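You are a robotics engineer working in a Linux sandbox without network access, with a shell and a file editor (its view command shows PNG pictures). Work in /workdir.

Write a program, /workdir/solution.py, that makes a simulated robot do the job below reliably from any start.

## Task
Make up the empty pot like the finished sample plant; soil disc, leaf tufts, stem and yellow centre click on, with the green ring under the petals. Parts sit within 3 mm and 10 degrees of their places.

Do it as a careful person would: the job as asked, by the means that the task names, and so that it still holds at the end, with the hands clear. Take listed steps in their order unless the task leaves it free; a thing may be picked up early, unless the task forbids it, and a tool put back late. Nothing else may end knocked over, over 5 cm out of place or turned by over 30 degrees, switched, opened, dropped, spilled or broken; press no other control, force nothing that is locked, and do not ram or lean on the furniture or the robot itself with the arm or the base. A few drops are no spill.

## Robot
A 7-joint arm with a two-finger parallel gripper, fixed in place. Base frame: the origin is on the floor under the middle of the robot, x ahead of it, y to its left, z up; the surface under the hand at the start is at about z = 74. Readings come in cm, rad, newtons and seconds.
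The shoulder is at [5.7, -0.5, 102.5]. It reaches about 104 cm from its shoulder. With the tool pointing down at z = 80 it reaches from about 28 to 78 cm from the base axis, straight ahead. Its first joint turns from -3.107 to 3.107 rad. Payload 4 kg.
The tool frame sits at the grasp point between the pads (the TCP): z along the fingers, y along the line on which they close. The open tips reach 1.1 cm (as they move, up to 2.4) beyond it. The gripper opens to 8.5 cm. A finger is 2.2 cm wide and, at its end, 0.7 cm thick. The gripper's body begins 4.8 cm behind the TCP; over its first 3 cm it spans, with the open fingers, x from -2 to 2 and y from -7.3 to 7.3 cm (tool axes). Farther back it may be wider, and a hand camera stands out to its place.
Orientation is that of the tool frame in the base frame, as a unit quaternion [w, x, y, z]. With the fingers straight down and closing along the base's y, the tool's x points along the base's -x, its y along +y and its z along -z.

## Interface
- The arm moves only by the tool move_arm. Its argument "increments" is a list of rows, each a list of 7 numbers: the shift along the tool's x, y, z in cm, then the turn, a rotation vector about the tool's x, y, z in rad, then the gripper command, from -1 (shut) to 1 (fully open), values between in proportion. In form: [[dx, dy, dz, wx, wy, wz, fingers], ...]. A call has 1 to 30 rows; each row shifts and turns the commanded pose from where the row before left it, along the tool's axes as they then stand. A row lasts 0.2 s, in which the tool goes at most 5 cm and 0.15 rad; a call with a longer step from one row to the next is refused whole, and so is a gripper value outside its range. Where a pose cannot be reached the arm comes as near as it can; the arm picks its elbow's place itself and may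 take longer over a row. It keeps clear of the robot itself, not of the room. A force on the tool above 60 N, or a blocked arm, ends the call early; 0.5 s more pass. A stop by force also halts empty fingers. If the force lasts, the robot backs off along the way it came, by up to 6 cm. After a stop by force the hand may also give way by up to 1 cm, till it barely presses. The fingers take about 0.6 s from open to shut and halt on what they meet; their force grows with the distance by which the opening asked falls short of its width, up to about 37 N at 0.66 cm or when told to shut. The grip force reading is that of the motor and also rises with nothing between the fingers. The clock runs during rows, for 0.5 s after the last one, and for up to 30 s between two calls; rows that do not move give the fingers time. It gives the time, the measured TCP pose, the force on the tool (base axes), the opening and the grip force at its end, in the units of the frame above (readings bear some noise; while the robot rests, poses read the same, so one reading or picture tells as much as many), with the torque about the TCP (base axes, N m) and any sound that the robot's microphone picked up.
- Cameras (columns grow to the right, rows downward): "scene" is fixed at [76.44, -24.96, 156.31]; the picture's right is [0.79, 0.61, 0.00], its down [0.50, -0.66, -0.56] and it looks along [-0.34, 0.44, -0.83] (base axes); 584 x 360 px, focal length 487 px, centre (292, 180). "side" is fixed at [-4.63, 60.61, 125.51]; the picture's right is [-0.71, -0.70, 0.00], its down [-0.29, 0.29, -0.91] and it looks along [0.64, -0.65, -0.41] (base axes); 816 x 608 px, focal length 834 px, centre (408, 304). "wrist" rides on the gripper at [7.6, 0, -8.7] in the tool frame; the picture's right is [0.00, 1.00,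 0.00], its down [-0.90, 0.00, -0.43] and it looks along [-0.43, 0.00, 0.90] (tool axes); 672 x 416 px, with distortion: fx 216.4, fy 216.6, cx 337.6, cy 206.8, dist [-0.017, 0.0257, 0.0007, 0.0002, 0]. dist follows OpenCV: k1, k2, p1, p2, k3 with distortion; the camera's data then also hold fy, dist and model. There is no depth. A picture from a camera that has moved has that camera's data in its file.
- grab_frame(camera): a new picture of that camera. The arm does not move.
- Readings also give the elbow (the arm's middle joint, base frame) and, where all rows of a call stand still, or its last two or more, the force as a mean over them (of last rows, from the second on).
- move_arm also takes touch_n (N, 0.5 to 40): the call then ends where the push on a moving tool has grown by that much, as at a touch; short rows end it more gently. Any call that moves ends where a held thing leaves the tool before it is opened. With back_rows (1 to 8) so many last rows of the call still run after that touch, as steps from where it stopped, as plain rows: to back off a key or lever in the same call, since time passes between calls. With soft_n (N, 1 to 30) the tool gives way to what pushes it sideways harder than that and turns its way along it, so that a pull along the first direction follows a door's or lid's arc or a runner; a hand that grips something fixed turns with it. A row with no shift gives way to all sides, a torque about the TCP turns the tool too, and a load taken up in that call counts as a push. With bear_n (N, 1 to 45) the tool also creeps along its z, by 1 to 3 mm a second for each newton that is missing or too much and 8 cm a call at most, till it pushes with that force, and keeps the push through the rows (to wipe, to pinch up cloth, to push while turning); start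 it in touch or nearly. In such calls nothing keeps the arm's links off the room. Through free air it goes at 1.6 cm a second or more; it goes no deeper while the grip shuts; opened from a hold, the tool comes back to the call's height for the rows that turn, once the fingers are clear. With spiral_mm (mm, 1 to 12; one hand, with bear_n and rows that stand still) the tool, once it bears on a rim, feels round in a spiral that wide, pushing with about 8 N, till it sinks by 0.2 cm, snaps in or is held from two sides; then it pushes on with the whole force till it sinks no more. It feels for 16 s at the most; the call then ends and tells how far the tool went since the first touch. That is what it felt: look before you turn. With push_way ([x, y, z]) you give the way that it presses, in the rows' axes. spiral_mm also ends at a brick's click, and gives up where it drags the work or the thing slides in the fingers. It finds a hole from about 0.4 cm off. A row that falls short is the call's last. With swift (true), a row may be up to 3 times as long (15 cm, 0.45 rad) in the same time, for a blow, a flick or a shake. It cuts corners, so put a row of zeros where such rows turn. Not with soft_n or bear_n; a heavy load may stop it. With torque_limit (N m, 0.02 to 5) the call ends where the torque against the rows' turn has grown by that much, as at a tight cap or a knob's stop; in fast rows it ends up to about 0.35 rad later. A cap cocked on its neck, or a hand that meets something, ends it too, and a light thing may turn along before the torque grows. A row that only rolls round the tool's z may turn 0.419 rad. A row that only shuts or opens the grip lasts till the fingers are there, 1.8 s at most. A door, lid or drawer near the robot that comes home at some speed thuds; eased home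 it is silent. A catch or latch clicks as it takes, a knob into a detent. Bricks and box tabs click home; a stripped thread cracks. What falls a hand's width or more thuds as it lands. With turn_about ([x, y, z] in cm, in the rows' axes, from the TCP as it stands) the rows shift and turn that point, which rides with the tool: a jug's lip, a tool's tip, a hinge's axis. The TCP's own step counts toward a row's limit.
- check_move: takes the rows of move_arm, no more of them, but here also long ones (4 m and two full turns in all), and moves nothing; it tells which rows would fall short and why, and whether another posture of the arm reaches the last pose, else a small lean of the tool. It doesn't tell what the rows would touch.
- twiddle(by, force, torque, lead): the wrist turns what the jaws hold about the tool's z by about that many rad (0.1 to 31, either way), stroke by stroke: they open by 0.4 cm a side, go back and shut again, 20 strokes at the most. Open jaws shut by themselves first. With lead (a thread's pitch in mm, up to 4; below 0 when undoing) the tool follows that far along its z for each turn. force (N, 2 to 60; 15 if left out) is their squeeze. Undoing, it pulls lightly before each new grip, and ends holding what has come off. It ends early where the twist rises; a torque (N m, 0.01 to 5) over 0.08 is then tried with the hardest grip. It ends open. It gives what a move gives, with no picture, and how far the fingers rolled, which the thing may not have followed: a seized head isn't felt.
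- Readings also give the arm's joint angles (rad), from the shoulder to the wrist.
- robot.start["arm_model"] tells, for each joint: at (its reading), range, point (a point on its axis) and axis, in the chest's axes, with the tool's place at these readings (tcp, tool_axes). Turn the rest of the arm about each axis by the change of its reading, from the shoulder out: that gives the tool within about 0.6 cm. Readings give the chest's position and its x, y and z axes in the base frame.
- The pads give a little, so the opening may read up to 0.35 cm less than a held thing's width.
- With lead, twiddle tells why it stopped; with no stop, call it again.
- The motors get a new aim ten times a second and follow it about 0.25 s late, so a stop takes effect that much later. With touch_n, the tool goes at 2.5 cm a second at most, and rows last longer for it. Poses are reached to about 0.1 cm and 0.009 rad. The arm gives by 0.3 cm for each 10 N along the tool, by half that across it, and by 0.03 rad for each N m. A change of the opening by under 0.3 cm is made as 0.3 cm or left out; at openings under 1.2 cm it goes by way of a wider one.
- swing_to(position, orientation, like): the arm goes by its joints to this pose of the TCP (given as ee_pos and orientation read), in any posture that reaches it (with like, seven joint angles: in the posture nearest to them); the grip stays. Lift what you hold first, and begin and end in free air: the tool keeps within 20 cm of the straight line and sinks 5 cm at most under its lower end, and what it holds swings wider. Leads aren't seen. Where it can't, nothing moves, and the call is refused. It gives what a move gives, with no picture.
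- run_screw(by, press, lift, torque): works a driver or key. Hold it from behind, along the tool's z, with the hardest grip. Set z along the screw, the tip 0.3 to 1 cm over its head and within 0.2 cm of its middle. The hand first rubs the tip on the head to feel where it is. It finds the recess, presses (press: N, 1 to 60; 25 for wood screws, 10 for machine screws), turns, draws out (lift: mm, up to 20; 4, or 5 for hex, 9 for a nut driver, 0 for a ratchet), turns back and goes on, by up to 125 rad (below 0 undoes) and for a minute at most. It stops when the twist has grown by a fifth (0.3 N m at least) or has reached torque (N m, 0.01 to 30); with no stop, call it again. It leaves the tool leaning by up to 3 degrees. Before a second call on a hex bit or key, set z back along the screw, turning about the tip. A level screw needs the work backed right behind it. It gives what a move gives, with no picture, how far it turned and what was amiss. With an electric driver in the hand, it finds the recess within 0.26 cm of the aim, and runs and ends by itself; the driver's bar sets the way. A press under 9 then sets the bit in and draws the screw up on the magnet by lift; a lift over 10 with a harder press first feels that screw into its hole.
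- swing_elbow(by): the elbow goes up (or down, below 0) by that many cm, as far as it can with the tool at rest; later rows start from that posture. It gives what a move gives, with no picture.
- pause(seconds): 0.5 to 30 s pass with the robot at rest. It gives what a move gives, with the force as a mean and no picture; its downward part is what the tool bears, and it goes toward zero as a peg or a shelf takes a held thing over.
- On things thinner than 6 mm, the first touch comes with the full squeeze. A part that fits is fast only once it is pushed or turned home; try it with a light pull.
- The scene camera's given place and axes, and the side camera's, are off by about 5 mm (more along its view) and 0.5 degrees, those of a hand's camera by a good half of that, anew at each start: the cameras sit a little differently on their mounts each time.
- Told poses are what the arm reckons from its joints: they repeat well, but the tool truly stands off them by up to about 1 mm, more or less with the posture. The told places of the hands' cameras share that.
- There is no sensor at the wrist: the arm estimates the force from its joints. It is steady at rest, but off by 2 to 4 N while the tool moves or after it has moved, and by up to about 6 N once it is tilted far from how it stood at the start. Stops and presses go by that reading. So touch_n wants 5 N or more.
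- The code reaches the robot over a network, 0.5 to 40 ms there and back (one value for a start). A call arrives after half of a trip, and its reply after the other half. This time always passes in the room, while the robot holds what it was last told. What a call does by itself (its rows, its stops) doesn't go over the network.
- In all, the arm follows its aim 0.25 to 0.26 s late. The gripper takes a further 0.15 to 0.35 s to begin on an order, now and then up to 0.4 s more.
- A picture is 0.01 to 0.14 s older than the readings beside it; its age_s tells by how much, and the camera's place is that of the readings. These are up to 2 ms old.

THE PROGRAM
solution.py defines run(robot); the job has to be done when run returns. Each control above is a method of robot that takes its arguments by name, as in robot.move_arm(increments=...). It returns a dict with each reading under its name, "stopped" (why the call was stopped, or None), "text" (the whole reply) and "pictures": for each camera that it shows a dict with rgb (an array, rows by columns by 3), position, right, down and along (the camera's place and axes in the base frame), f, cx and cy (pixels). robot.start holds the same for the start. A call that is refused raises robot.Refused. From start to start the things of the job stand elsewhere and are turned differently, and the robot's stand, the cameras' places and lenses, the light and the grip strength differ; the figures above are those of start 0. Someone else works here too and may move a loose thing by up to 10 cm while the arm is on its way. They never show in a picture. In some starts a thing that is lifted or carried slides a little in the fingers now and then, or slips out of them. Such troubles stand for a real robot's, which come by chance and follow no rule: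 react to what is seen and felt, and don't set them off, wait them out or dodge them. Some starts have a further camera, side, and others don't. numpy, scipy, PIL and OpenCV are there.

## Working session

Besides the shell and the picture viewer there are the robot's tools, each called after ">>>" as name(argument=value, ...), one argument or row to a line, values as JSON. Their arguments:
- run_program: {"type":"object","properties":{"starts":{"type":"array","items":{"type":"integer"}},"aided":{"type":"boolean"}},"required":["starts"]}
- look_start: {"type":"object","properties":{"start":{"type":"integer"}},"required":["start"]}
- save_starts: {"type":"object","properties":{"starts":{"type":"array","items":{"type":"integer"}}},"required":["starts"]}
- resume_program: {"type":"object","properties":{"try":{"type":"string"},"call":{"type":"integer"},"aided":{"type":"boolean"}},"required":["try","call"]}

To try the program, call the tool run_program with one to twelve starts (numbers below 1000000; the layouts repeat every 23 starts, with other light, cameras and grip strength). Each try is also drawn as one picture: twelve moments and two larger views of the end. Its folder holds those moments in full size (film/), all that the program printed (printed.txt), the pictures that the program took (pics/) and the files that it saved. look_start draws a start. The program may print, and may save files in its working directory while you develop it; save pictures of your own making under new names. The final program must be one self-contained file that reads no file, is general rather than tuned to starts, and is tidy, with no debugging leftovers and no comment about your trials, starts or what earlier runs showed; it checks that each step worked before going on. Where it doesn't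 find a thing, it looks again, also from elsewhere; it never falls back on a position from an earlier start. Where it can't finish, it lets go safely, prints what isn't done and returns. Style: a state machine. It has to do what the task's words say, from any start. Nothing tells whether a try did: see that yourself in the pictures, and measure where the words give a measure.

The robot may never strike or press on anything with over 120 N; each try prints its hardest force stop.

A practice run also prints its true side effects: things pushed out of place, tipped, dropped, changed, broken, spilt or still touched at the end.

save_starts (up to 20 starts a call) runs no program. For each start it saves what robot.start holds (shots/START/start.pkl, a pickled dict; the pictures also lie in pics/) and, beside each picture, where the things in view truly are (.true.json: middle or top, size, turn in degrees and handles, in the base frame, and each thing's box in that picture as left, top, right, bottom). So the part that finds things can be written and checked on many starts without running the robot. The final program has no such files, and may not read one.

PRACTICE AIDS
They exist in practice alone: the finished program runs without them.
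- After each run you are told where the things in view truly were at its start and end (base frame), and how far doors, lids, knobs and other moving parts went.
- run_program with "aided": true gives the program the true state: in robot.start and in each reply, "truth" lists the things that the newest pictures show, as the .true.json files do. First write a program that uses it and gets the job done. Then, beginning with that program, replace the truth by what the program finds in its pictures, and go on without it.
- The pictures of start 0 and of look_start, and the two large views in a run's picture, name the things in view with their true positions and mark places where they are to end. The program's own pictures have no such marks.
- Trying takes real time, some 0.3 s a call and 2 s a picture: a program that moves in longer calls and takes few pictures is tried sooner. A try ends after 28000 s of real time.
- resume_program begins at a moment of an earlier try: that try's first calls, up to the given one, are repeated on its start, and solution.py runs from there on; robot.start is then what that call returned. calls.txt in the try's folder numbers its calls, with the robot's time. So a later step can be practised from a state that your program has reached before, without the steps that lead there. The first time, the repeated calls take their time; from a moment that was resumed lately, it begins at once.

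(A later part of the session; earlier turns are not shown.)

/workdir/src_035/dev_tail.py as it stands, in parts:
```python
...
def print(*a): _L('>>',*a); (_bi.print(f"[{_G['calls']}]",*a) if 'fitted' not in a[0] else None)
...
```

>>> run_program(
  starts=[1000,1001,1002,1003,1004,1005,1006,1007,1008,1009,1010,1011],
)

```text
start 1000: the program ran to its end; ended at 602 s after 403 calls; force stops 0; side effects: none; picture: runs/035_start1000/film.png
truly, at the start (base frame, cm): empty flower pot middle [64.1, 11.8, 78.6], turned 149.0 degrees; sepal ring middle [56.9, -7.6, 75.4], turned 21.0 degrees; petal ring middle [47.6, 13.1, 74.8], turned 80.0 degrees; soil disc middle [59.9, 26.6, 76.6], turned -78.0 degrees; leaf tuft middle [67.2, 35.6, 78.7], turned -176.0 degrees; leaf tuft middle [78.0, 16.4, 78.7], turned -8.0 degrees; leaf tuft middle [66.7, 43.8, 78.7], turned -140.0 degrees; leaf tuft middle [48.5, 40.0, 77.8], turned -51.0 degrees; flower stem middle [68.7, 2.6, 81.2], turned -90.0 degrees; flower centre middle [76.0, 0.0, 75.8], turned 154.0 degrees; tennis ball middle [62.2, -17.9, 78.6], turned 90.0 degrees; blue odds dish middle [62.2, -17.9, 76.0], turned -90.0 degrees; plant kit board middle [69.7, 13.1, 74.8], turned -90.0 degrees
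truly, at the end (base frame, cm): empty flower pot middle [64.1, 11.8, 78.6], turned 150.0 degrees; sepal ring middle [64.2, 11.7, 93.8], turned -85.0 degrees; petal ring middle [64.2, 11.8, 95.1], turned 73.0 degrees; soil disc middle [64.1, 11.8, 82.5], turned -167.0 degrees; leaf tuft middle [65.7, 14.2, 85.4], turned -144.0 degrees; leaf tuft middle [66.6, 10.2, 85.4], turned -55.0 degrees; leaf tuft middle [61.7, 13.3, 85.4], turned -17.0 degrees; leaf tuft middle [62.6, 9.3, 85.4], turned 141.0 degrees; flower stem middle [64.1, 11.8, 89.6], turned -59.0 degrees; flower centre middle [64.1, 11.8, 96.1], turned 167.0 degrees
aim: the part slipped in the fingers
soil disc fitted
leaf tuft fitted
leaf tuft fitted
leaf tuft fitted
leaf tuft fitted
stem fitted
green ring fitted
petal ring fitted
yellow centre fitted
the plant is made up

start 1001: the program ran to its end; ended at 485 s after 329 calls; force stops 0; side effects: none; picture: runs/035_start1001/film.png
truly, at the start (base frame, cm): empty flower pot middle [64.4, -6.0, 78.6], turned -90.0 degrees; sepal ring middle [51.5, -15.9, 74.5], turned 103.0 degrees; petal ring middle [54.4, -6.6, 75.7], turned -62.0 degrees; soil disc middle [55.1, 8.0, 76.6], turned 69.0 degrees; leaf tuft middle [66.4, 12.1, 78.7], turned 116.0 degrees; leaf tuft middle [72.2, 9.8, 78.7], turned -20.0 degrees; leaf tuft middle [66.5, 23.5, 78.7], turned 117.0 degrees; leaf tuft middle [43.2, 18.0, 77.8], turned 48.0 degrees; flower stem middle [67.9, -16.5, 81.2], turned -90.0 degrees; flower centre middle [75.5, -13.1, 75.8], turned 103.0 degrees; tennis ball middle [61.4, -37.0, 78.6], turned 90.0 degrees; plant kit board middle [68.9, -6.0, 74.8], turned -90.0 degrees; blue odds dish middle [61.4, -37.0,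 76.0], turned -90.0 degrees
truly, at the end (base frame, cm): empty flower pot middle [64.5, -6.0, 78.6], turned -90.0 degrees; sepal ring middle [64.5, -6.0, 93.8], turned 34.0 degrees; petal ring middle [64.4, -6.0, 95.1], turned 177.0 degrees; soil disc middle [64.5, -6.0, 82.5], turned 84.0 degrees; leaf tuft middle [66.3, -8.3, 85.4], turned 51.0 degrees; leaf tuft middle [66.8, -4.1, 85.4], turned 3.0 degrees; leaf tuft middle [62.6, -3.7, 85.4], turned -128.0 degrees; leaf tuft middle [62.2, -7.8, 85.4], turned -123.0 degrees; flower stem middle [64.5, -6.0, 89.6], turned -73.0 degrees; flower centre middle [64.5, -6.0, 96.1], turned 110.0 degrees
soil disc fitted
leaf tuft fitted
leaf tuft fitted
leaf tuft fitted
leaf tuft fitted
stem fitted
green ring fitted
insert: the arm fell short of its goal
lay_flat: the part slipped in the fingers
petal ring fitted
yellow centre fitted
the plant is made up

start 1002: the program ran to its end; ended at 587 s after 402 calls; force stops 0; side effects: none; picture: runs/035_start1002/film.png
truly, at the start (base frame, cm): empty flower pot middle [61.5, 14.4, 78.6], turned -102.0 degrees; sepal ring middle [54.6, 2.9, 75.4], turned 50.0 degrees; petal ring middle [46.6, 0.9, 74.8], turned -109.0 degrees; soil disc middle [61.8, 29.7, 76.6], turned 137.0 degrees; leaf tuft middle [74.7, 23.1, 78.7], turned -66.0 degrees; leaf tuft middle [74.1, 12.2, 78.7], turned 152.0 degrees; leaf tuft middle [70.8, 41.2, 78.7], turned -142.0 degrees; leaf tuft middle [55.5, 40.3, 78.7], turned 3.0 degrees; flower stem middle [67.9, 3.5, 81.2], turned -90.0 degrees; flower centre middle [75.3, -5.9, 75.8], turned -64.0 degrees; tennis ball middle [61.4, -17.0, 78.6], turned 90.0 degrees; blue odds dish middle [61.4, -17.0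, 76.0], turned -90.0 degrees; plant kit board middle [68.9, 14.0, 74.8], turned -90.0 degrees
truly, at the end (base frame, cm): empty flower pot middle [61.5, 14.4, 78.6], turned -102.0 degrees; sepal ring middle [61.6, 14.4, 93.8], turned 65.0 degrees; petal ring middle [61.5, 14.4, 95.1], turned -105.0 degrees; soil disc middle [61.5, 14.4, 82.5], turned 104.0 degrees; leaf tuft middle [64.1, 12.9, 85.4], turned -110.0 degrees; leaf tuft middle [63.0, 16.9, 85.4], turned -154.0 degrees; leaf tuft middle [60.0, 11.9, 85.4], turned 56.0 degrees; leaf tuft middle [59.0, 15.9, 85.4], turned 109.0 degrees; flower stem middle [61.5, 14.4, 89.6], turned -72.0 degrees; flower centre middle [61.5, 14.4, 96.1], turned 37.0 degrees
soil disc fitted
leaf tuft fitted
leaf tuft fitted
leaf tuft fitted
leaf tuft fitted
stem fitted
green ring fitted
petal ring fitted
aim: the part slipped in the fingers
yellow centre fitted
the plant is made up

start 1003: the program ran to its end; ended at 442 s after 315 calls; force stops 0; side effects: none; picture: runs/035_start1003/film.png
truly, at the start (base frame, cm): empty flower pot middle [56.3, 12.9, 78.6], turned -4.0 degrees; sepal ring middle [59.6, 27.2, 75.4], turned 124.0 degrees; petal ring middle [47.5, -2.9, 74.8], turned -3.0 degrees; soil disc middle [38.6, 23.6, 75.7], turned 6.0 degrees; leaf tuft middle [66.7, 11.3, 78.7], turned 129.0 degrees; leaf tuft middle [72.9, 28.7, 78.7], turned -89.0 degrees; leaf tuft middle [66.7, 32.2, 78.7], turned -127.0 degrees; leaf tuft middle [63.0, 41.1, 78.7], turned 87.0 degrees; flower stem middle [67.9, -1.5, 81.2], turned -90.0 degrees; flower centre middle [70.5, 1.4, 75.8], turned 119.0 degrees; tennis ball middle [61.4, -22.0, 78.6], turned 90.0 degrees; blue odds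 dish middle [61.4, -22.0, 76.0], turned -90.0 degrees
truly, at the end (base frame, cm): empty flower pot middle [56.3, 12.9, 78.6], turned -5.0 degrees; sepal ring middle [56.3, 12.9, 93.8], turned 61.0 degrees; petal ring middle [56.3, 12.9, 95.1], turned 16.0 degrees; soil disc middle [56.3, 12.9, 82.5], turned 14.0 degrees; leaf tuft middle [58.8, 11.4, 85.4], turned 81.0 degrees; leaf tuft middle [54.7, 10.4, 85.4], turned 114.0 degrees; leaf tuft middle [57.8, 15.5, 85.4], turned -85.0 degrees; leaf tuft middle [53.7, 14.5, 85.4], turned -154.0 degrees; flower stem middle [56.3, 12.9, 89.6], turned -76.0 degrees; flower centre middle [56.3, 12.9, 96.1], turned 120.0 degrees
soil disc fitted
leaf tuft fitted
leaf tuft fitted
leaf tuft fitted
leaf tuft fitted
stem fitted
green ring fitted
petal ring fitted
yellow centre fitted
the plant is made up

start 1004: the program ran to its end; ended at 534 s after 381 calls; force stops 0; side effects: none; picture: runs/035_start1004/film.png
truly, at the start (base frame, cm): empty flower pot middle [59.4, -1.0, 78.6], turned -90.0 degrees; sepal ring middle [39.2, -2.6, 74.5], turned -51.0 degrees; petal ring middle [56.3, -17.2, 75.7], turned -27.0 degrees; soil disc middle [45.9, 11.2, 76.4], turned 172.0 degrees; leaf tuft middle [69.3, -11.4, 78.7], turned -69.0 degrees; leaf tuft middle [66.9, 11.6, 78.7], turned -47.0 degrees; leaf tuft middle [67.5, 23.7, 78.7], turned -46.0 degrees; leaf tuft middle [50.7, 29.9, 78.7], turned -154.0 degrees; flower stem middle [62.9, -11.5, 81.2], turned -90.0 degrees; flower centre middle [63.9, -23.2, 75.8], turned -137.0 degrees; tennis ball middle [56.4, -32.0, 78.6], turned 90.0 degrees; blue odds dish middle [56.4, -32.0, 76.0], turned -90.0 degrees; plant kit board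 middle [63.9, -1.0, 74.8], turned -90.0 degrees
truly, at the end (base frame, cm): empty flower pot middle [59.4, -1.0, 78.6], turned -89.0 degrees; sepal ring middle [59.4, -1.0, 93.8], turned -111.0 degrees; petal ring middle [59.4, -0.9, 95.1], turned -61.0 degrees; soil disc middle [59.4, -1.0, 82.5], turned 179.0 degrees; leaf tuft middle [61.4, -3.1, 85.4], turned -100.0 degrees; leaf tuft middle [61.5, 1.1, 85.4], turned -19.0 degrees; leaf tuft middle [57.4, 1.1, 85.4], turned 74.0 degrees; leaf tuft middle [57.3, -3.0, 85.4], turned 40.0 degrees; flower stem middle [59.4, -1.0, 89.6], turned -70.0 degrees; flower centre middle [59.4, -1.0, 96.1], turned -138.0 degrees; plant kit board middle [63.9, -1.0, 74.8], turned -90.0 degrees
soil disc fitted
leaf tuft fitted
leaf tuft fitted
leaf tuft fitted
leaf tuft fitted
stem fitted
green ring fitted
missed the petal ring
aim: the part slipped in the fingers
petal ring fitted
yellow centre fitted
the plant is made up

start 1005: the program ran to its end; ended at 458 s after 332 calls; force stops 0; side effects: none; picture: runs/035_start1005/film.png
truly, at the start (base frame, cm): empty flower pot middle [53.9, -3.8, 78.6], turned -26.0 degrees; sepal ring middle [43.8, 7.9, 74.5], turned 104.0 degrees; petal ring middle [48.3, -21.3, 75.7], turned -122.0 degrees; soil disc middle [54.1, 12.5, 76.6], turned -78.0 degrees; leaf tuft middle [73.9, -4.6, 78.7], turned -159.0 degrees; leaf tuft middle [66.2, 0.9, 78.7], turned 91.0 degrees; leaf tuft middle [62.2, 32.1, 78.7], turned 37.0 degrees; leaf tuft middle [49.2, 24.5, 78.7], turned 178.0 degrees; flower stem middle [62.9, -11.5, 81.2], turned -90.0 degrees; flower centre middle [59.7, -22.1, 75.8], turned -45.0 degrees; plant kit board middle [63.9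, -1.0, 74.8], turned -90.0 degrees
truly, at the end (base frame, cm): empty flower pot middle [53.9, -3.7, 78.6], turned -26.0 degrees; sepal ring middle [53.9, -3.7, 93.8], turned 86.0 degrees; petal ring middle [53.9, -3.7, 95.1], turned -125.0 degrees; soil disc middle [53.9, -3.7, 82.5], turned -98.0 degrees; leaf tuft middle [55.7, -6.1, 85.4], turned 149.0 degrees; leaf tuft middle [56.2, -1.9, 85.4], turned 142.0 degrees; leaf tuft middle [51.6, -5.5, 85.4], turned -136.0 degrees; leaf tuft middle [52.1, -1.4, 85.4], turned -85.0 degrees; flower stem middle [53.9, -3.7, 89.6], turned -84.0 degrees; flower centre middle [53.9, -3.7, 96.1], turned 22.0 degrees; plant kit board middle [63.9, -1.0, 74.8], turned -90.0 degrees
soil disc fitted
leaf tuft fitted
leaf tuft fitted
leaf tuft fitted
leaf tuft fitted
stem fitted
green ring fitted
petal ring fitted
the yellow centre did not go in
yellow centre fitted
the plant is made up

start 1006: the program ran to its end; ended at 400 s after 284 calls; force stops 0; side effects: none; picture: runs/035_start1006/film.png
truly, at the start (base frame, cm): empty flower pot middle [59.0, 0.9, 78.6], turned 92.0 degrees; sepal ring middle [45.0, -10.4, 74.5], turned 26.0 degrees; petal ring middle [54.0, -16.9, 75.7], turned 149.0 degrees; soil disc middle [46.5, 6.4, 76.4], turned -80.0 degrees; leaf tuft middle [73.7, -0.4, 78.7], turned -10.0 degrees; leaf tuft middle [63.8, 12.5, 78.7], turned 56.0 degrees; leaf tuft middle [67.2, 22.3, 78.7], turned 44.0 degrees; leaf tuft middle [53.0, 27.0, 78.7], turned 85.0 degrees; flower stem middle [62.9, -16.5, 81.2], turned -90.0 degrees; flower centre middle [72.5, 4.9, 75.8], turned -48.0 degrees; plant kit board middle [63.9, -6.0, 74.8], turned -90.0 degrees; tennis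 ball middle [56.4, -37.0, 78.6], turned 90.0 degrees; blue odds dish middle [56.4, -37.0, 76.0], turned -90.0 degrees
truly, at the end (base frame, cm): empty flower pot middle [59.1, 0.9, 78.6], turned 93.0 degrees; sepal ring middle [59.1, 1.0, 93.8], turned 41.0 degrees; petal ring middle [59.1, 1.0, 95.1], turned 178.0 degrees; soil disc middle [59.1, 0.9, 82.5], turned -90.0 degrees; leaf tuft middle [61.2, -1.1, 85.4], turned -54.0 degrees; leaf tuft middle [61.2, 3.0, 85.4], turned 86.0 degrees; leaf tuft middle [57.0, 3.0, 85.4], turned 175.0 degrees; leaf tuft middle [57.0, -1.2, 85.4], turned -79.0 degrees; flower stem middle [59.1, 0.9, 89.6], turned -72.0 degrees; flower centre middle [59.1, 0.9, 96.1], turned -48.0 degrees; plant kit board middle [63.9, -6.0, 74.8], turned -90.0 degrees
soil disc fitted
leaf tuft fitted
leaf tuft fitted
leaf tuft fitted
leaf tuft fitted
stem fitted
green ring fitted
petal ring fitted
yellow centre fitted
the plant is made up

start 1007: the program ran to its end; ended at 427 s after 308 calls; force stops 0; side effects: none; picture: runs/035_start1007/film.png
truly, at the start (base frame, cm): empty flower pot middle [44.4, -2.9, 78.2], turned -140.0 degrees; sepal ring middle [56.4, -17.0, 75.4], turned 127.0 degrees; petal ring middle [44.0, -20.5, 74.8], turned 113.0 degrees; soil disc middle [49.9, 17.8, 76.6], turned -160.0 degrees; leaf tuft middle [65.5, 24.6, 78.7], turned -150.0 degrees; leaf tuft middle [71.6, 7.5, 78.7], turned 166.0 degrees; leaf tuft middle [59.8, 29.8, 78.7], turned -86.0 degrees; leaf tuft middle [58.2, 5.2, 78.7], turned -144.0 degrees; flower stem middle [62.9, -6.5, 81.2], turned -90.0 degrees; flower centre middle [66.6, -8.8, 75.8], turned 85.0 degrees; tennis ball middle [56.4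, -27.0, 78.6], turned 90.0 degrees; blue odds dish middle [56.4, -27.0, 76.0], turned -90.0 degrees; plant kit board middle [63.9, 4.0, 74.8], turned -90.0 degrees; sample pot plant middle [87.4, -29.0, 85.1], turned -90.0 degrees
truly, at the end (base frame, cm): empty flower pot middle [42.3, -3.0, 77.7], turned -139.0 degrees; sepal ring middle [42.3, -3.0, 92.9], turned 167.0 degrees; petal ring middle [42.3, -3.0, 94.2], turned 117.0 degrees; soil disc middle [42.3, -3.0, 81.6], turned 180.0 degrees; leaf tuft middle [40.2, -5.0, 84.5], turned 61.0 degrees; leaf tuft middle [44.4, -0.9, 84.5], turned -149.0 degrees; leaf tuft middle [40.2, -0.9, 84.5], turned 20.0 degrees; leaf tuft middle [44.3, -5.0, 84.5], turned 171.0 degrees; flower stem middle [42.3, -3.0, 88.7], turned -78.0 degrees; flower centre middle [42.3, -3.0, 95.2], turned 100.0 degrees; tennis ball middle [56.4, -27.0, 78.6], turned 90.0 degrees; plant kit board middle [63.9, 4.0, 74.8], turned -90.0 degrees; blue odds dish middle [56.4, -27.0, 76.0], turned -90.0 degrees
soil disc fitted
leaf tuft fitted
leaf tuft fitted
leaf tuft fitted
leaf tuft fitted
stem fitted
green ring fitted
petal ring fitted
yellow centre fitted
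the plant is made up

start 1008: the program ran to its end; ended at 526 s after 362 calls; force stops 0; side effects: none; picture: runs/035_start1008/film.png
truly, at the start (base frame, cm): empty flower pot middle [50.3, 20.5, 78.3], turned 11.0 degrees; sepal ring middle [47.2, 31.0, 74.5], turned -25.0 degrees; petal ring middle [57.6, 2.3, 75.7], turned -90.0 degrees; soil disc middle [45.5, 4.7, 75.7], turned 26.0 degrees; leaf tuft middle [76.4, -0.1, 78.7], turned 90.0 degrees; leaf tuft middle [65.9, 23.5, 78.7], turned 104.0 degrees; leaf tuft middle [68.1, 38.4, 78.7], turned -161.0 degrees; leaf tuft middle [41.1, 30.4, 77.8], turned 48.0 degrees; flower stem middle [67.9, 2.6, 81.2], turned -90.0 degrees; flower centre middle [67.3, 14.2, 75.8], turned -151.0 degrees; plant kit board middle [68.9, 13.1, 74.8], turned -90.0 degrees
truly, at the end (base frame, cm): empty flower pot middle [47.7, 20.5, 77.7], turned 10.0 degrees; sepal ring middle [47.7, 20.6, 92.9], turned -57.0 degrees; petal ring middle [47.8, 20.5, 94.2], turned 85.0 degrees; soil disc middle [47.7, 20.5, 81.6], turned 27.0 degrees; leaf tuft middle [44.9, 21.5, 84.5], turned -108.0 degrees; leaf tuft middle [48.6, 23.3, 84.5], turned 147.0 degrees; leaf tuft middle [46.8, 17.8, 84.5], turned 61.0 degrees; leaf tuft middle [50.5, 19.6, 84.5], turned -17.0 degrees; flower stem middle [47.7, 20.5, 88.7], turned -77.0 degrees; flower centre middle [47.7, 20.5, 95.2], turned -139.0 degrees
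soil disc fitted
leaf tuft fitted
leaf tuft fitted
leaf tuft fitted
leaf tuft fitted
stem fitted
green ring fitted
aim: the part slipped in the fingers
petal ring fitted
yellow centre fitted
the plant is made up

start 1009: the program ran to its end; ended at 535 s after 352 calls; force stops 0; side effects: none; picture: runs/035_start1009/film.png
truly, at the start (base frame, cm): empty flower pot middle [45.4, 1.8, 77.7], turned -158.0 degrees; sepal ring middle [61.9, 5.9, 75.4], turned 27.0 degrees; petal ring middle [47.0, -10.0, 74.8], turned -60.0 degrees; soil disc middle [50.3, 17.5, 76.3], turned -154.0 degrees; leaf tuft middle [75.8, 0.5, 78.7], turned 110.0 degrees; leaf tuft middle [77.2, 10.3, 78.7], turned 165.0 degrees; leaf tuft middle [71.6, 39.0, 78.7], turned 125.0 degrees; leaf tuft middle [62.7, 33.0, 78.7], turned 113.0 degrees; flower stem middle [68.4, -1.7, 81.2], turned -89.0 degrees; flower centre middle [67.2, -12.1, 75.8], turned -143.0 degrees; tennis ball middle [62.0, -22.2, 78.6], turned 91.0 degrees; blue odds dish middle [62.0, -22.2, 76.0], turned -89.0 degrees
truly, at the end (base frame, cm): empty flower pot middle [45.2, 1.8, 77.7], turned -157.0 degrees; sepal ring middle [45.2, 1.8, 92.9], turned -30.0 degrees; petal ring middle [45.2, 1.8, 94.2], turned 2.0 degrees; soil disc middle [45.2, 1.8, 81.6], turned -175.0 degrees; leaf tuft middle [47.5, -0.1, 84.5], turned 70.0 degrees; leaf tuft middle [47.1, 4.1, 84.5], turned 48.0 degrees; leaf tuft middle [43.0, 3.7, 84.5], turned -124.0 degrees; leaf tuft middle [43.3, -0.4, 84.5], turned -47.0 degrees; flower stem middle [45.2, 1.8, 88.7], turned -85.0 degrees; flower centre middle [45.2, 1.8, 95.2], turned -156.0 degrees
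soil disc fitted
leaf tuft fitted
lay_flat: the part slipped in the fingers
leaf tuft fitted
leaf tuft fitted
leaf tuft fitted
stem fitted
green ring fitted
petal ring fitted
yellow centre fitted
the plant is made up

start 1010: the program ran to its end; ended at 423 s after 301 calls; force stops 0; side effects: none; picture: runs/035_start1010/film.png
truly, at the start (base frame, cm): empty flower pot middle [45.6, 3.1, 78.5], turned -29.0 degrees; sepal ring middle [58.4, 16.0, 75.4], turned -56.0 degrees; petal ring middle [46.9, -8.1, 75.7], turned 74.0 degrees; soil disc middle [35.7, 17.2, 75.7], turned -98.0 degrees; leaf tuft middle [61.7, 3.7, 78.7], turned 24.0 degrees; leaf tuft middle [69.3, 19.1, 78.7], turned -111.0 degrees; leaf tuft middle [66.9, 32.2, 78.7], turned 65.0 degrees; leaf tuft middle [48.8, 34.8, 78.7], turned 160.0 degrees; flower stem middle [61.5, -7.6, 81.2], turned -92.0 degrees; flower centre middle [60.9, -4.2, 75.8], turned -77.0 degrees; plant kit board middle [62.8, 2.8, 74.8], turned -92.0 degrees
truly, at the end (base frame, cm): empty flower pot middle [41.7, 3.3, 77.7], turned -24.0 degrees; sepal ring middle [41.7, 3.3, 92.9], turned -65.0 degrees; petal ring middle [41.7, 3.3, 94.2], turned 65.0 degrees; soil disc middle [41.7, 3.3, 81.6], turned -83.0 degrees; leaf tuft middle [43.5, 5.6, 84.5], turned 77.0 degrees; leaf tuft middle [44.0, 1.5, 84.5], turned -162.0 degrees; leaf tuft middle [39.9, 1.0, 84.5], turned -93.0 degrees; leaf tuft middle [39.4, 5.1, 84.5], turned -104.0 degrees; flower stem middle [41.7, 3.3, 88.7], turned -79.0 degrees; flower centre middle [41.7, 3.3, 95.2], turned -24.0 degrees; plant kit board middle [62.8, 2.8, 74.8], turned -92.0 degrees
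soil disc fitted
leaf tuft fitted
leaf tuft fitted
leaf tuft fitted
leaf tuft fitted
stem fitted
green ring fitted
petal ring fitted
yellow centre fitted
the plant is made up

start 1011: the program ran to its end; ended at 483 s after 352 calls; force stops 0; side effects: none; picture: runs/035_start1011/film.png
truly, at the start (base frame, cm): empty flower pot middle [63.1, -13.8, 78.6], turned -5.0 degrees; sepal ring middle [62.0, -21.9, 75.4], turned 93.0 degrees; petal ring middle [57.4, -3.7, 75.7], turned 81.0 degrees; soil disc middle [53.9, 11.4, 76.3], turned 139.0 degrees; leaf tuft middle [73.0, -19.7, 78.7], turned 82.0 degrees; leaf tuft middle [78.0, -7.7, 78.7], turned -90.0 degrees; leaf tuft middle [73.2, 17.6, 78.7], turned -61.0 degrees; leaf tuft middle [63.6, 28.0, 78.7], turned 81.0 degrees; flower stem middle [71.1, -15.7, 81.2], turned -91.0 degrees; flower centre middle [80.3, -14.8, 75.8], turned 105.0 degrees; tennis ball middle [64.1, -36.0, 78.6], turned 89.0 degrees; plant kit board middle [72.3, -5.2, 74.8], turned -91.0 degrees
truly, at the end (base frame, cm): empty flower pot middle [63.2, -13.8, 78.6], turned -5.0 degrees; sepal ring middle [63.2, -13.8, 93.8], turned -166.0 degrees; petal ring middle [63.2, -13.8, 95.1], turned -16.0 degrees; soil disc middle [63.2, -13.8, 82.5], turned 164.0 degrees; leaf tuft middle [65.7, -12.4, 85.4], turned 171.0 degrees; leaf tuft middle [64.6, -16.4, 85.4], turned -151.0 degrees; leaf tuft middle [61.7, -11.2, 85.4], turned 45.0 degrees; leaf tuft middle [60.6, -15.2, 85.4], turned -101.0 degrees; flower stem middle [63.2, -13.8, 89.6], turned -101.0 degrees; flower centre middle [63.2, -13.8, 96.1], turned 107.0 degrees
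soil disc fitted
leaf tuft fitted
leaf tuft fitted
leaf tuft fitted
leaf tuft fitted
stem fitted
green ring fitted
petal ring fitted
yellow centre fitted
the plant is made up
```

```bash
cd /workdir && md5sum solution.py; ls runs/035_start1001 runs/035_start1001/film; ls runs/035_start1001/pics | wc -l; ls runs/035_start1001/pics | grep png | tail -32 | tr '\n' ' '; python3 -c "
import cv2,glob
print([cv2.imread(f).shape for f in sorted(glob.glob('runs/035_start1001/film/*'))[-2:]])"; tail -3 runs/035_start1001/calls.txt
```

```text
3ba3e419dc7666202e3116d1375d6423  solution.py
runs/035_start1001:
calls.txt
film
film.png
pics
printed.txt
solution.py

runs/035_start1001/film:
00_0s.png
01_31s.png
02_61s.png
03_85s.png
04_110s.png
05_139s.png
06_166s.png
07_213s.png
08_265s.png
09_335s.png
10_399s.png
11_485s.png
152
234_wrist.png 237_wrist.png 239_wrist.png 242_wrist.png 251_wrist.png 253_wrist.png 259_wrist.png 261_wrist.png 264_wrist.png 266_wrist.png 269_wrist.png 279_wrist.png 281_wrist.png 293_wrist.png 295_wrist.png 297_wrist.png 299_wrist.png 301_wrist.png 304_wrist.png 306_wrist.png 308_wrist.png 310_wrist.png 313_wrist.png 322_wrist.png 324_wrist.png 333_wrist.png 336_wrist.png 338_wrist.png 341_wrist.png 349_wrist.png 351_wrist.png 368_wrist.png [(400, 640, 3), (400, 640, 3)]
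327 480.3 s move_arm
328 480.3 s grab_frame
329 484.6 s move_arm
```

```bash
cd /workdir && md5sum solution.py && wc -l solution.py && ls runs | tail -20 && ls runs/035_start1001 runs/035_start1001/film && cat ver.py
```

```text
3ba3e419dc7666202e3116d1375d6423  solution.py
1848 solution.py
034_start54
034_start56
034_start57
034_start58
034_start60
034_start61
034_start62
034_start63
035_start1000
035_start1001
035_start1002
035_start1003
035_start1004
035_start1005
035_start1006
035_start1007
035_start1008
035_start1009
035_start1010
035_start1011
runs/035_start1001:
calls.txt
film
film.png
pics
printed.txt
solution.py

runs/035_start1001/film:
00_0s.png
01_31s.png
02_61s.png
03_85s.png
04_110s.png
05_139s.png
06_166s.png
07_213s.png
08_265s.png
09_335s.png
10_399s.png
11_485s.png
"""verdict of unaided tries from their printed output"""
import sys,glob
for d in sorted(glob.glob(f'/workdir/runs/{sys.argv[1]}_*')):
    L=open(d+'/printed.txt').read().strip().split('\n')
    print(d.split('/')[-1],sum('fitted' in l for l in L),'|','; '.join(l for l in L if 'fitted' not in l)[:300])
```

```bash
cd /workdir && cat runs/035_start1001/printed.txt
```

```text
soil disc fitted
leaf tuft fitted
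leaf tuft fitted
leaf tuft fitted
leaf tuft fitted
stem fitted
green ring fitted
insert: the arm fell short of its goal
lay_flat: the part slipped in the fingers
petal ring fitted
yellow centre fitted
the plant is made up
```

```bash
cd /workdir && python3 ver.py 035; grep -n "fell short" solution.py; cat runs/035_start1001/calls.txt | cut -c1-200 | sed -n 200,330p
```

```text
035_start1000 9 | aim: the part slipped in the fingers; the plant is made up
035_start1001 9 | insert: the arm fell short of its goal; lay_flat: the part slipped in the fingers; the plant is made up
035_start1002 9 | aim: the part slipped in the fingers; the plant is made up
035_start1003 9 | the plant is made up
035_start1004 9 | missed the petal ring; aim: the part slipped in the fingers; the plant is made up
035_start1005 9 | the yellow centre did not go in; the plant is made up
035_start1006 9 | the plant is made up
035_start1007 9 | the plant is made up
035_start1008 9 | aim: the part slipped in the fingers; the plant is made up
035_start1009 9 | lay_flat: the part slipped in the fingers; the plant is made up
035_start1010 9 | the plant is made up
035_start1011 9 | the plant is made up
1015:                raise Setback('the arm fell short of its goal')
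200 290.5 s move_arm
201 291.6 s move_arm
202 292.7 s move_arm
203 292.8 s grab_frame
204 297.3 s move_arm
205 297.4 s grab_frame
206 300.1 s move_arm
207 300.1 s grab_frame
208 301.7 s move_arm
209 303.8 s move_arm
210 303.9 s grab_frame
211 304.6 s move_arm
212 306.4 s move_arm
213 307.5 s move_arm
214 308.2 s move_arm
215 309.6 s move_arm
216 310.3 s move_arm
217 315.2 s move_arm
218 315.3 s grab_frame
219 316.6 s move_arm
220 316.7 s grab_frame
221 319.3 s move_arm
222 320.0 s move_arm
223 324.7 s move_arm
224 325.8 s move_arm
225 326.7 s move_arm
226 326.8 s grab_frame
227 330.9 s move_arm
228 330.9 s grab_frame
229 334.9 s move_arm
230 334.9 s grab_frame
231 337.9 s move_arm
232 337.9 s grab_frame
233 339.8 s move_arm
234 342.8 s move_arm
235 342.8 s grab_frame
236 343.6 s move_arm
237 345.3 s move_arm
238 347.1 s move_arm
239 347.9 s move_arm
240 349.2 s move_arm
241 349.9 s move_arm
242 356.5 s move_arm
243 358.8 s move_arm
244 358.9 s grab_frame
245 360.3 s move_arm
246 360.3 s grab_frame
247 364.3 s move_arm
248 365.1 s move_arm
249 365.8 s move_arm
250 366.5 s move_arm
251 371.9 s move_arm
252 372.8 s move_arm
253 373.6 s move_arm
254 374.3 s move_arm
255 375.8 s move_arm
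256 379.4 s move_arm
257 379.4 s grab_frame
258 383.6 s move_arm
259 383.6 s grab_frame
260 387.2 s move_arm
261 387.2 s grab_frame
262 391.4 s move_arm
263 391.4 s grab_frame
264 395.6 s move_arm
265 395.6 s grab_frame
266 399.1 s move_arm
267 399.2 s grab_frame
268 406.2 s move_arm
269 406.2 s grab_frame
270 408.6 s move_arm
271 408.6 s grab_frame
272 410.9 s move_arm
273 411.0 s grab_frame
274 412.6 s move_arm
275 414.7 s move_arm
276 414.8 s grab_frame
277 415.5 s move_arm
278 417.2 s move_arm
279 419.3 s move_arm
280 420.0 s move_arm
281 421.3 s move_arm
282 422.1 s move_arm
283 426.8 s move_arm
284 426.9 s grab_frame
285 428.4 s move_arm
286 428.4 s grab_frame
287 429.6 s move_arm
288 430.4 s move_arm
289 432.3 s move_arm
290 433.0 s move_arm
291 433.7 s move_arm
292 437.2 s move_arm
293 438.4 s move_arm
294 439.3 s move_arm
295 439.3 s grab_frame
296 443.7 s move_arm
297 443.7 s grab_frame
298 446.5 s move_arm
299 446.5 s grab_frame
300 448.3 s move_arm
301 450.4 s move_arm
302 450.4 s grab_frame
303 451.2 s move_arm
304 452.9 s move_arm
305 454.1 s move_arm
306 454.8 s move_arm
307 456.1 s move_arm
308 457.0 s move_arm
309 461.8 s move_arm
310 461.8 s grab_frame
311 463.1 s move_arm
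312 463.2 s grab_frame
313 464.4 s move_arm
314 465.2 s move_arm
315 465.9 s move_arm
316 466.6 s move_arm
317 469.4 s move_arm
318 470.7 s move_arm
319 471.4 s move_arm
320 472.8 s move_arm
321 474.1 s move_arm
322 475.4 s move_arm
323 476.2 s move_arm
324 477.5 s move_arm
325 478.2 s move_arm
326 479.3 s move_arm
327 480.3 s move_arm
328 480.3 s grab_frame
329 484.6 s move_arm
```

View /workdir/runs/035_start1001/film.png

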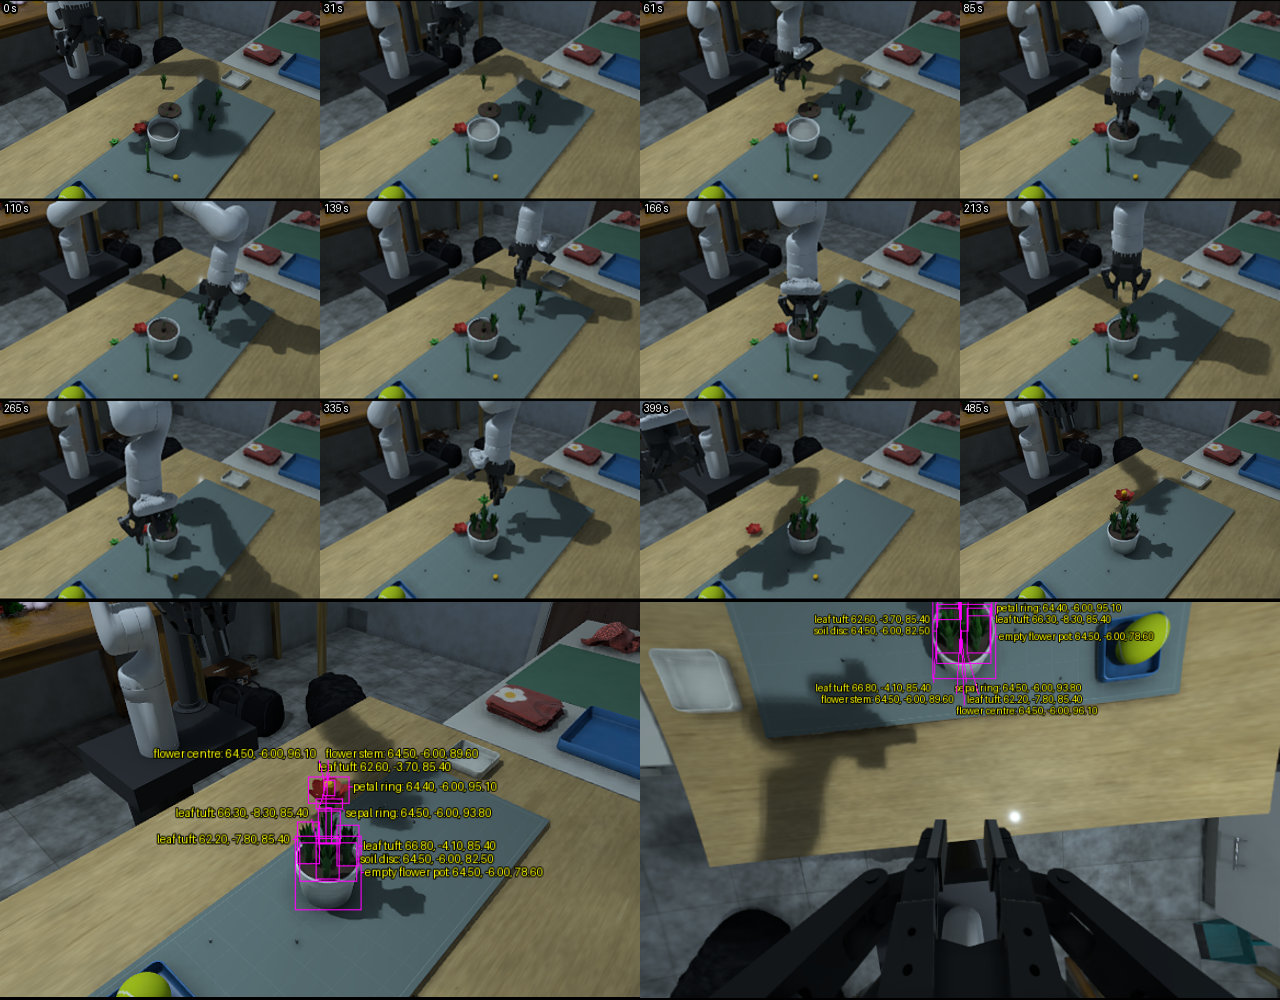

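```bash
cd /workdir && sed -n 960,1130p solution.py
```

```text
class Arm:
    """The robot's controls in terms of poses, and its latest readings."""

    def __init__(self, robot):
        self.robot, self.eye = robot, Eye()
        self.command, self.holding = 1.0, None
        self.snapped = self.popped = False
        self.idle = np.zeros(3)
        self.read(robot.start)

    def read(self, reply):
        w, x, y, z = reply['orientation']
        self.tool = frame(reply['ee_pos'], Rotation.from_quat([x, y, z, w]).as_matrix())
        self.gap, self.force = reply['finger_gap'], np.array(reply['force'], float)
        self.joints = reply['joint angles']
        heard = ' '.join(line for line in (reply.get('text') or '').splitlines() if line.startswith('heard'))
        self.snapped |= 'snap' in heard
        self.popped |= 'pop' in heard
        if self.holding is not None and self.gap < self.holding - 0.6:
            self.holding = None
            raise Setback('the part slipped in the fingers')

    @property
    def contorted(self):
        """Whether the elbow has wandered far from the top, or the wrist has turned over."""
        return abs(self.joints[2]) > 1.1 or abs(self.joints[4]) > 2.3 or self.joints[5] < 0

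    @property
    def slid(self):
        """Whether the opening tells that the held part has shifted between the pads."""
        return self.holding is not None and abs(self.gap - self.holding) > 0.2

    def send(self, steps, **options):
        """Run steps (shift and turn along the tool's axes); tells whether a touch ended them."""
        rows = [[float(value) for value in (*step, self.command)] for step in steps]
        for first in range(0, len(rows), MAX_ROWS):
            reply = self.robot.move_arm(increments=rows[first:first + MAX_ROWS], **options)
            self.read(reply)
            if reply['stopped'] and not options:
                raise Setback(f'the arm was stopped: {reply["stopped"]}')
            if reply['stopped']:
                return True
        return False

    def follow(self, waypoints):
        poses = [self.tool]
        for waypoint in waypoints:
            poses += interpolate(poses[-1], waypoint, 3.5)[1:]
        for first in range(0, len(poses) - 1, MAX_ROWS):
            stretch = poses[first:first + MAX_ROWS + 1]
            steps = [seen_from(a, b) for a, b in zip(stretch, stretch[1:])]
            self.send([(*step[:3, 3], *turn_vector(step[:3, :3])) for step in steps])
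            if np.linalg.norm(self.tool[:3, 3] - stretch[-1][:3, 3]) > 1.0:
                raise Setback('the arm fell short of its goal')

    def shift(self, vector, step=3.0, **options):
        count = 1 + int(np.linalg.norm(vector) / step)
        return self.send([(*(self.tool[:3, :3].T @ vector / count), 0, 0, 0)] * count, **options)

    def feel(self, vector, force=5.0, step=0.2):
        """Shift slowly until something is touched; tells whether it was."""
        return self.shift(vector, step, touch_n=force)

    def tare(self):
        """Take the present reading as that of a tool that touches nothing."""
        self.idle = self.force

    @property
    def load(self):
        return self.force - self.idle

    def bear(self, force, **options):
        way = [float(value) for value in self.tool[:3, :3].T @ -UP]
        self.send([(0,) * 6] * 4, bear_n=force, push_way=way, **options)

    def ease(self):
        """Take back a downward push."""
        if self.load[2] > 4:
            self.shift(GIVE * self.load[2] * UP)

    def press_home(self, lowest):
        """Push harder and harder until something snaps or the tool has sunk to this height.

        The arm drifts sideways under load, which would lever the disc out of the pot, so
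        that drift is steered out after each step.
        """
        start, steered = self.tool[:3, 3], np.zeros(3)
        for force in range(8, 30, 2):
            for _ in range(3):
                drift = (self.tool[:3, 3] - start) * [1, 1, 0]
                relaxed = drift + 0.06 * self.load * [1, 1, 0]
                step = unit(relaxed) * min(np.linalg.norm(relaxed), 0.14) - drift
                if np.linalg.norm(step) > 0.085 and not self.snapped:
                    self.shift(step)
                    steered += step
            if self.snapped or self.tool[2, 3] < lowest or np.linalg.norm(steered) > 0.8:
                break
            self.bear(force)
        self.shift(GIVE * (self.load[2] - 1.5) * UP - steered)

    def tug(self):
        """Tell whether the held part stays where it is under a light pull."""
        height = self.tool[2, 3]
        for _ in range(8):
            if self.load[2] < -4 or self.tool[2, 3] > height + 0.4:
                break
            self.shift(max(GIVE * (self.load[2] + 3), 0.12) * UP)
        fast = self.load[2] < -4
        self.shift(GIVE * min(self.load[2] + 1, 0) * UP)
        return fast

    def open(self, gap):
        self.holding = None
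        command = float(np.clip(2 * gap / FULL_GAP - 1, -1, 1))
        if command != self.command:
            self.command = command
            self.send([(0,) * 6])

    def shut(self):
        self.command = -1.0
        self.send([(0,) * 6])
        self.send([(0,) * 6])

    def unfold(self, goal):
        """Go to this pose and take the posture with the elbow up; by rows if the joints find no way."""
        side = bearing(wrist_of(goal))
        x, y, z, w = Rotation.from_matrix(goal[:3, :3]).as_quat()
        like = [float(angle) for angle in (side, 0.3, 0, 1.4, 0, 1.0, wrap(tilt_and_heading(goal)[1] - side))]
        for _ in range(2):
            try:
                reply = self.robot.swing_to(position=goal[:3, 3].tolist(), orientation=[w, x, y, z], like=like)
                return self.read(reply)
            except self.robot.Refused:
                with suppress(Setback):
                    self.follow([goal])

    def look(self):
        picture = self.robot.grab_frame(camera='wrist')['pictures']['wrist']
        if self.eye.balance is None:
            self.eye.balance = white_balance(picture['rgb'])
        return View(picture, self.tool, self.gap, self.eye)


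def route(start, goal, body, posts):
    """Waypoints that lift a body of points (tool frame) over the posts on its way."""
    poses = interpolate(start, goal, 2.0)
    for _ in range(2):
        heights = []
        for pose in poses:
            points = place(pose, body)
            from_ends = min(apart(pose[:3, 3], end[:3, 3]) for end in (start, goal))
            floor = BOARD_Z + min(9.5, 1.5 + from_ends)
            heights.append(pose[2, 3] + max(rise_needed(points, posts, 1.8), floor - points[:, 2].min()))
        heights = maximum_filter1d(heights, 3)
        heights = np.minimum(np.maximum.accumulate(heights), np.maximum.accumulate(heights[::-1])[::-1])
        poses = [within_reach(shifted(pose, (z - pose[2, 3]) * UP)) for pose, z in zip(poses, heights)]
    return poses[:1] + poses + poses[-1:] + [goal]


def within_reach(tool):
    """The pose, drawn in towards the shoulder if the arm cannot stretch so far."""
    wrist = wrist_of(tool)
    excess = np.hypot(*wrist[:2]) - np.sqrt(max(72.3 ** 2 - wrist[2] ** 2, 0))
    return shifted(tool, -max(excess, 0) * level(bearing(wrist)))


# ---------------------------------------------------------------- the job

MAX_SETBACKS = 14
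```

```bash
cd /workdir && ls runs/035_start1001/pics | head -200 | tr '\n' ' '; echo; cat runs/035_start1001/pics/$(ls runs/035_start1001/pics | grep json | tail -1) | head -40
```

```text
000_scene.json 000_scene.png 000_side.json 000_side.png 000_wrist.json 000_wrist.png 004_wrist.json 004_wrist.png 006_wrist.json 006_wrist.png 009_wrist.json 009_wrist.png 011_wrist.json 011_wrist.png 014_wrist.json 014_wrist.png 016_wrist.json 016_wrist.png 019_wrist.json 019_wrist.png 022_wrist.json 022_wrist.png 024_wrist.json 024_wrist.png 026_wrist.json 026_wrist.png 029_wrist.json 029_wrist.png 032_wrist.json 032_wrist.png 034_wrist.json 034_wrist.png 038_wrist.json 038_wrist.png 047_wrist.json 047_wrist.png 067_wrist.json 067_wrist.png 069_wrist.json 069_wrist.png 072_wrist.json 072_wrist.png 075_wrist.json 075_wrist.png 085_wrist.json 085_wrist.png 103_wrist.json 103_wrist.png 106_wrist.json 106_wrist.png 108_wrist.json 108_wrist.png 111_wrist.json 111_wrist.png 121_wrist.json 121_wrist.png 137_wrist.json 137_wrist.png 140_wrist.json 140_wrist.png 142_wrist.json 142_wrist.png 145_wrist.json 145_wrist.png 154_wrist.json 154_wrist.png 171_wrist.json 171_wrist.png 173_wrist.json 173_wrist.png 175_wrist.json 175_wrist.png 179_wrist.json 179_wrist.png 188_wrist.json 188_wrist.png 203_wrist.json 203_wrist.png 205_wrist.json 205_wrist.png 207_wrist.json 207_wrist.png 211_wrist.json 211_wrist.png 219_wrist.json 219_wrist.png 221_wrist.json 221_wrist.png 234_wrist.json 234_wrist.png 237_wrist.json 237_wrist.png 239_wrist.json 239_wrist.png 242_wrist.json 242_wrist.png 251_wrist.json 251_wrist.png 253_wrist.json 253_wrist.png 259_wrist.json 259_wrist.png 261_wrist.json 261_wrist.png 264_wrist.json 264_wrist.png 266_wrist.json 266_wrist.png 269_wrist.json 269_wrist.png 279_wrist.json 279_wrist.png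 281_wrist.json 281_wrist.png 293_wrist.json 293_wrist.png 295_wrist.json 295_wrist.png 297_wrist.json 297_wrist.png 299_wrist.json 299_wrist.png 301_wrist.json 301_wrist.png 304_wrist.json 304_wrist.png 306_wrist.json 306_wrist.png 308_wrist.json 308_wrist.png 310_wrist.json 310_wrist.png 313_wrist.json 313_wrist.png 322_wrist.json 322_wrist.png 324_wrist.json 324_wrist.png 333_wrist.json 333_wrist.png 336_wrist.json 336_wrist.png 338_wrist.json 338_wrist.png 341_wrist.json 341_wrist.png 349_wrist.json 349_wrist.png 351_wrist.json 351_wrist.png 368_wrist.json 368_wrist.png 
{"position": [70.84, -6.43, 110.68], "right": [-0.0926, -0.9957, -0.0043], "down": [-0.9368, 0.0857, 0.3393], "along": [-0.3374, 0.0354, -0.9407], "f": 216.4, "cx": 337.6, "cy": 206.8, "fy": 216.6, "dist": [-0.017, 0.0257, 0.0007, 0.0002, 0], "model": "radial", "age_s": 0.128}
```

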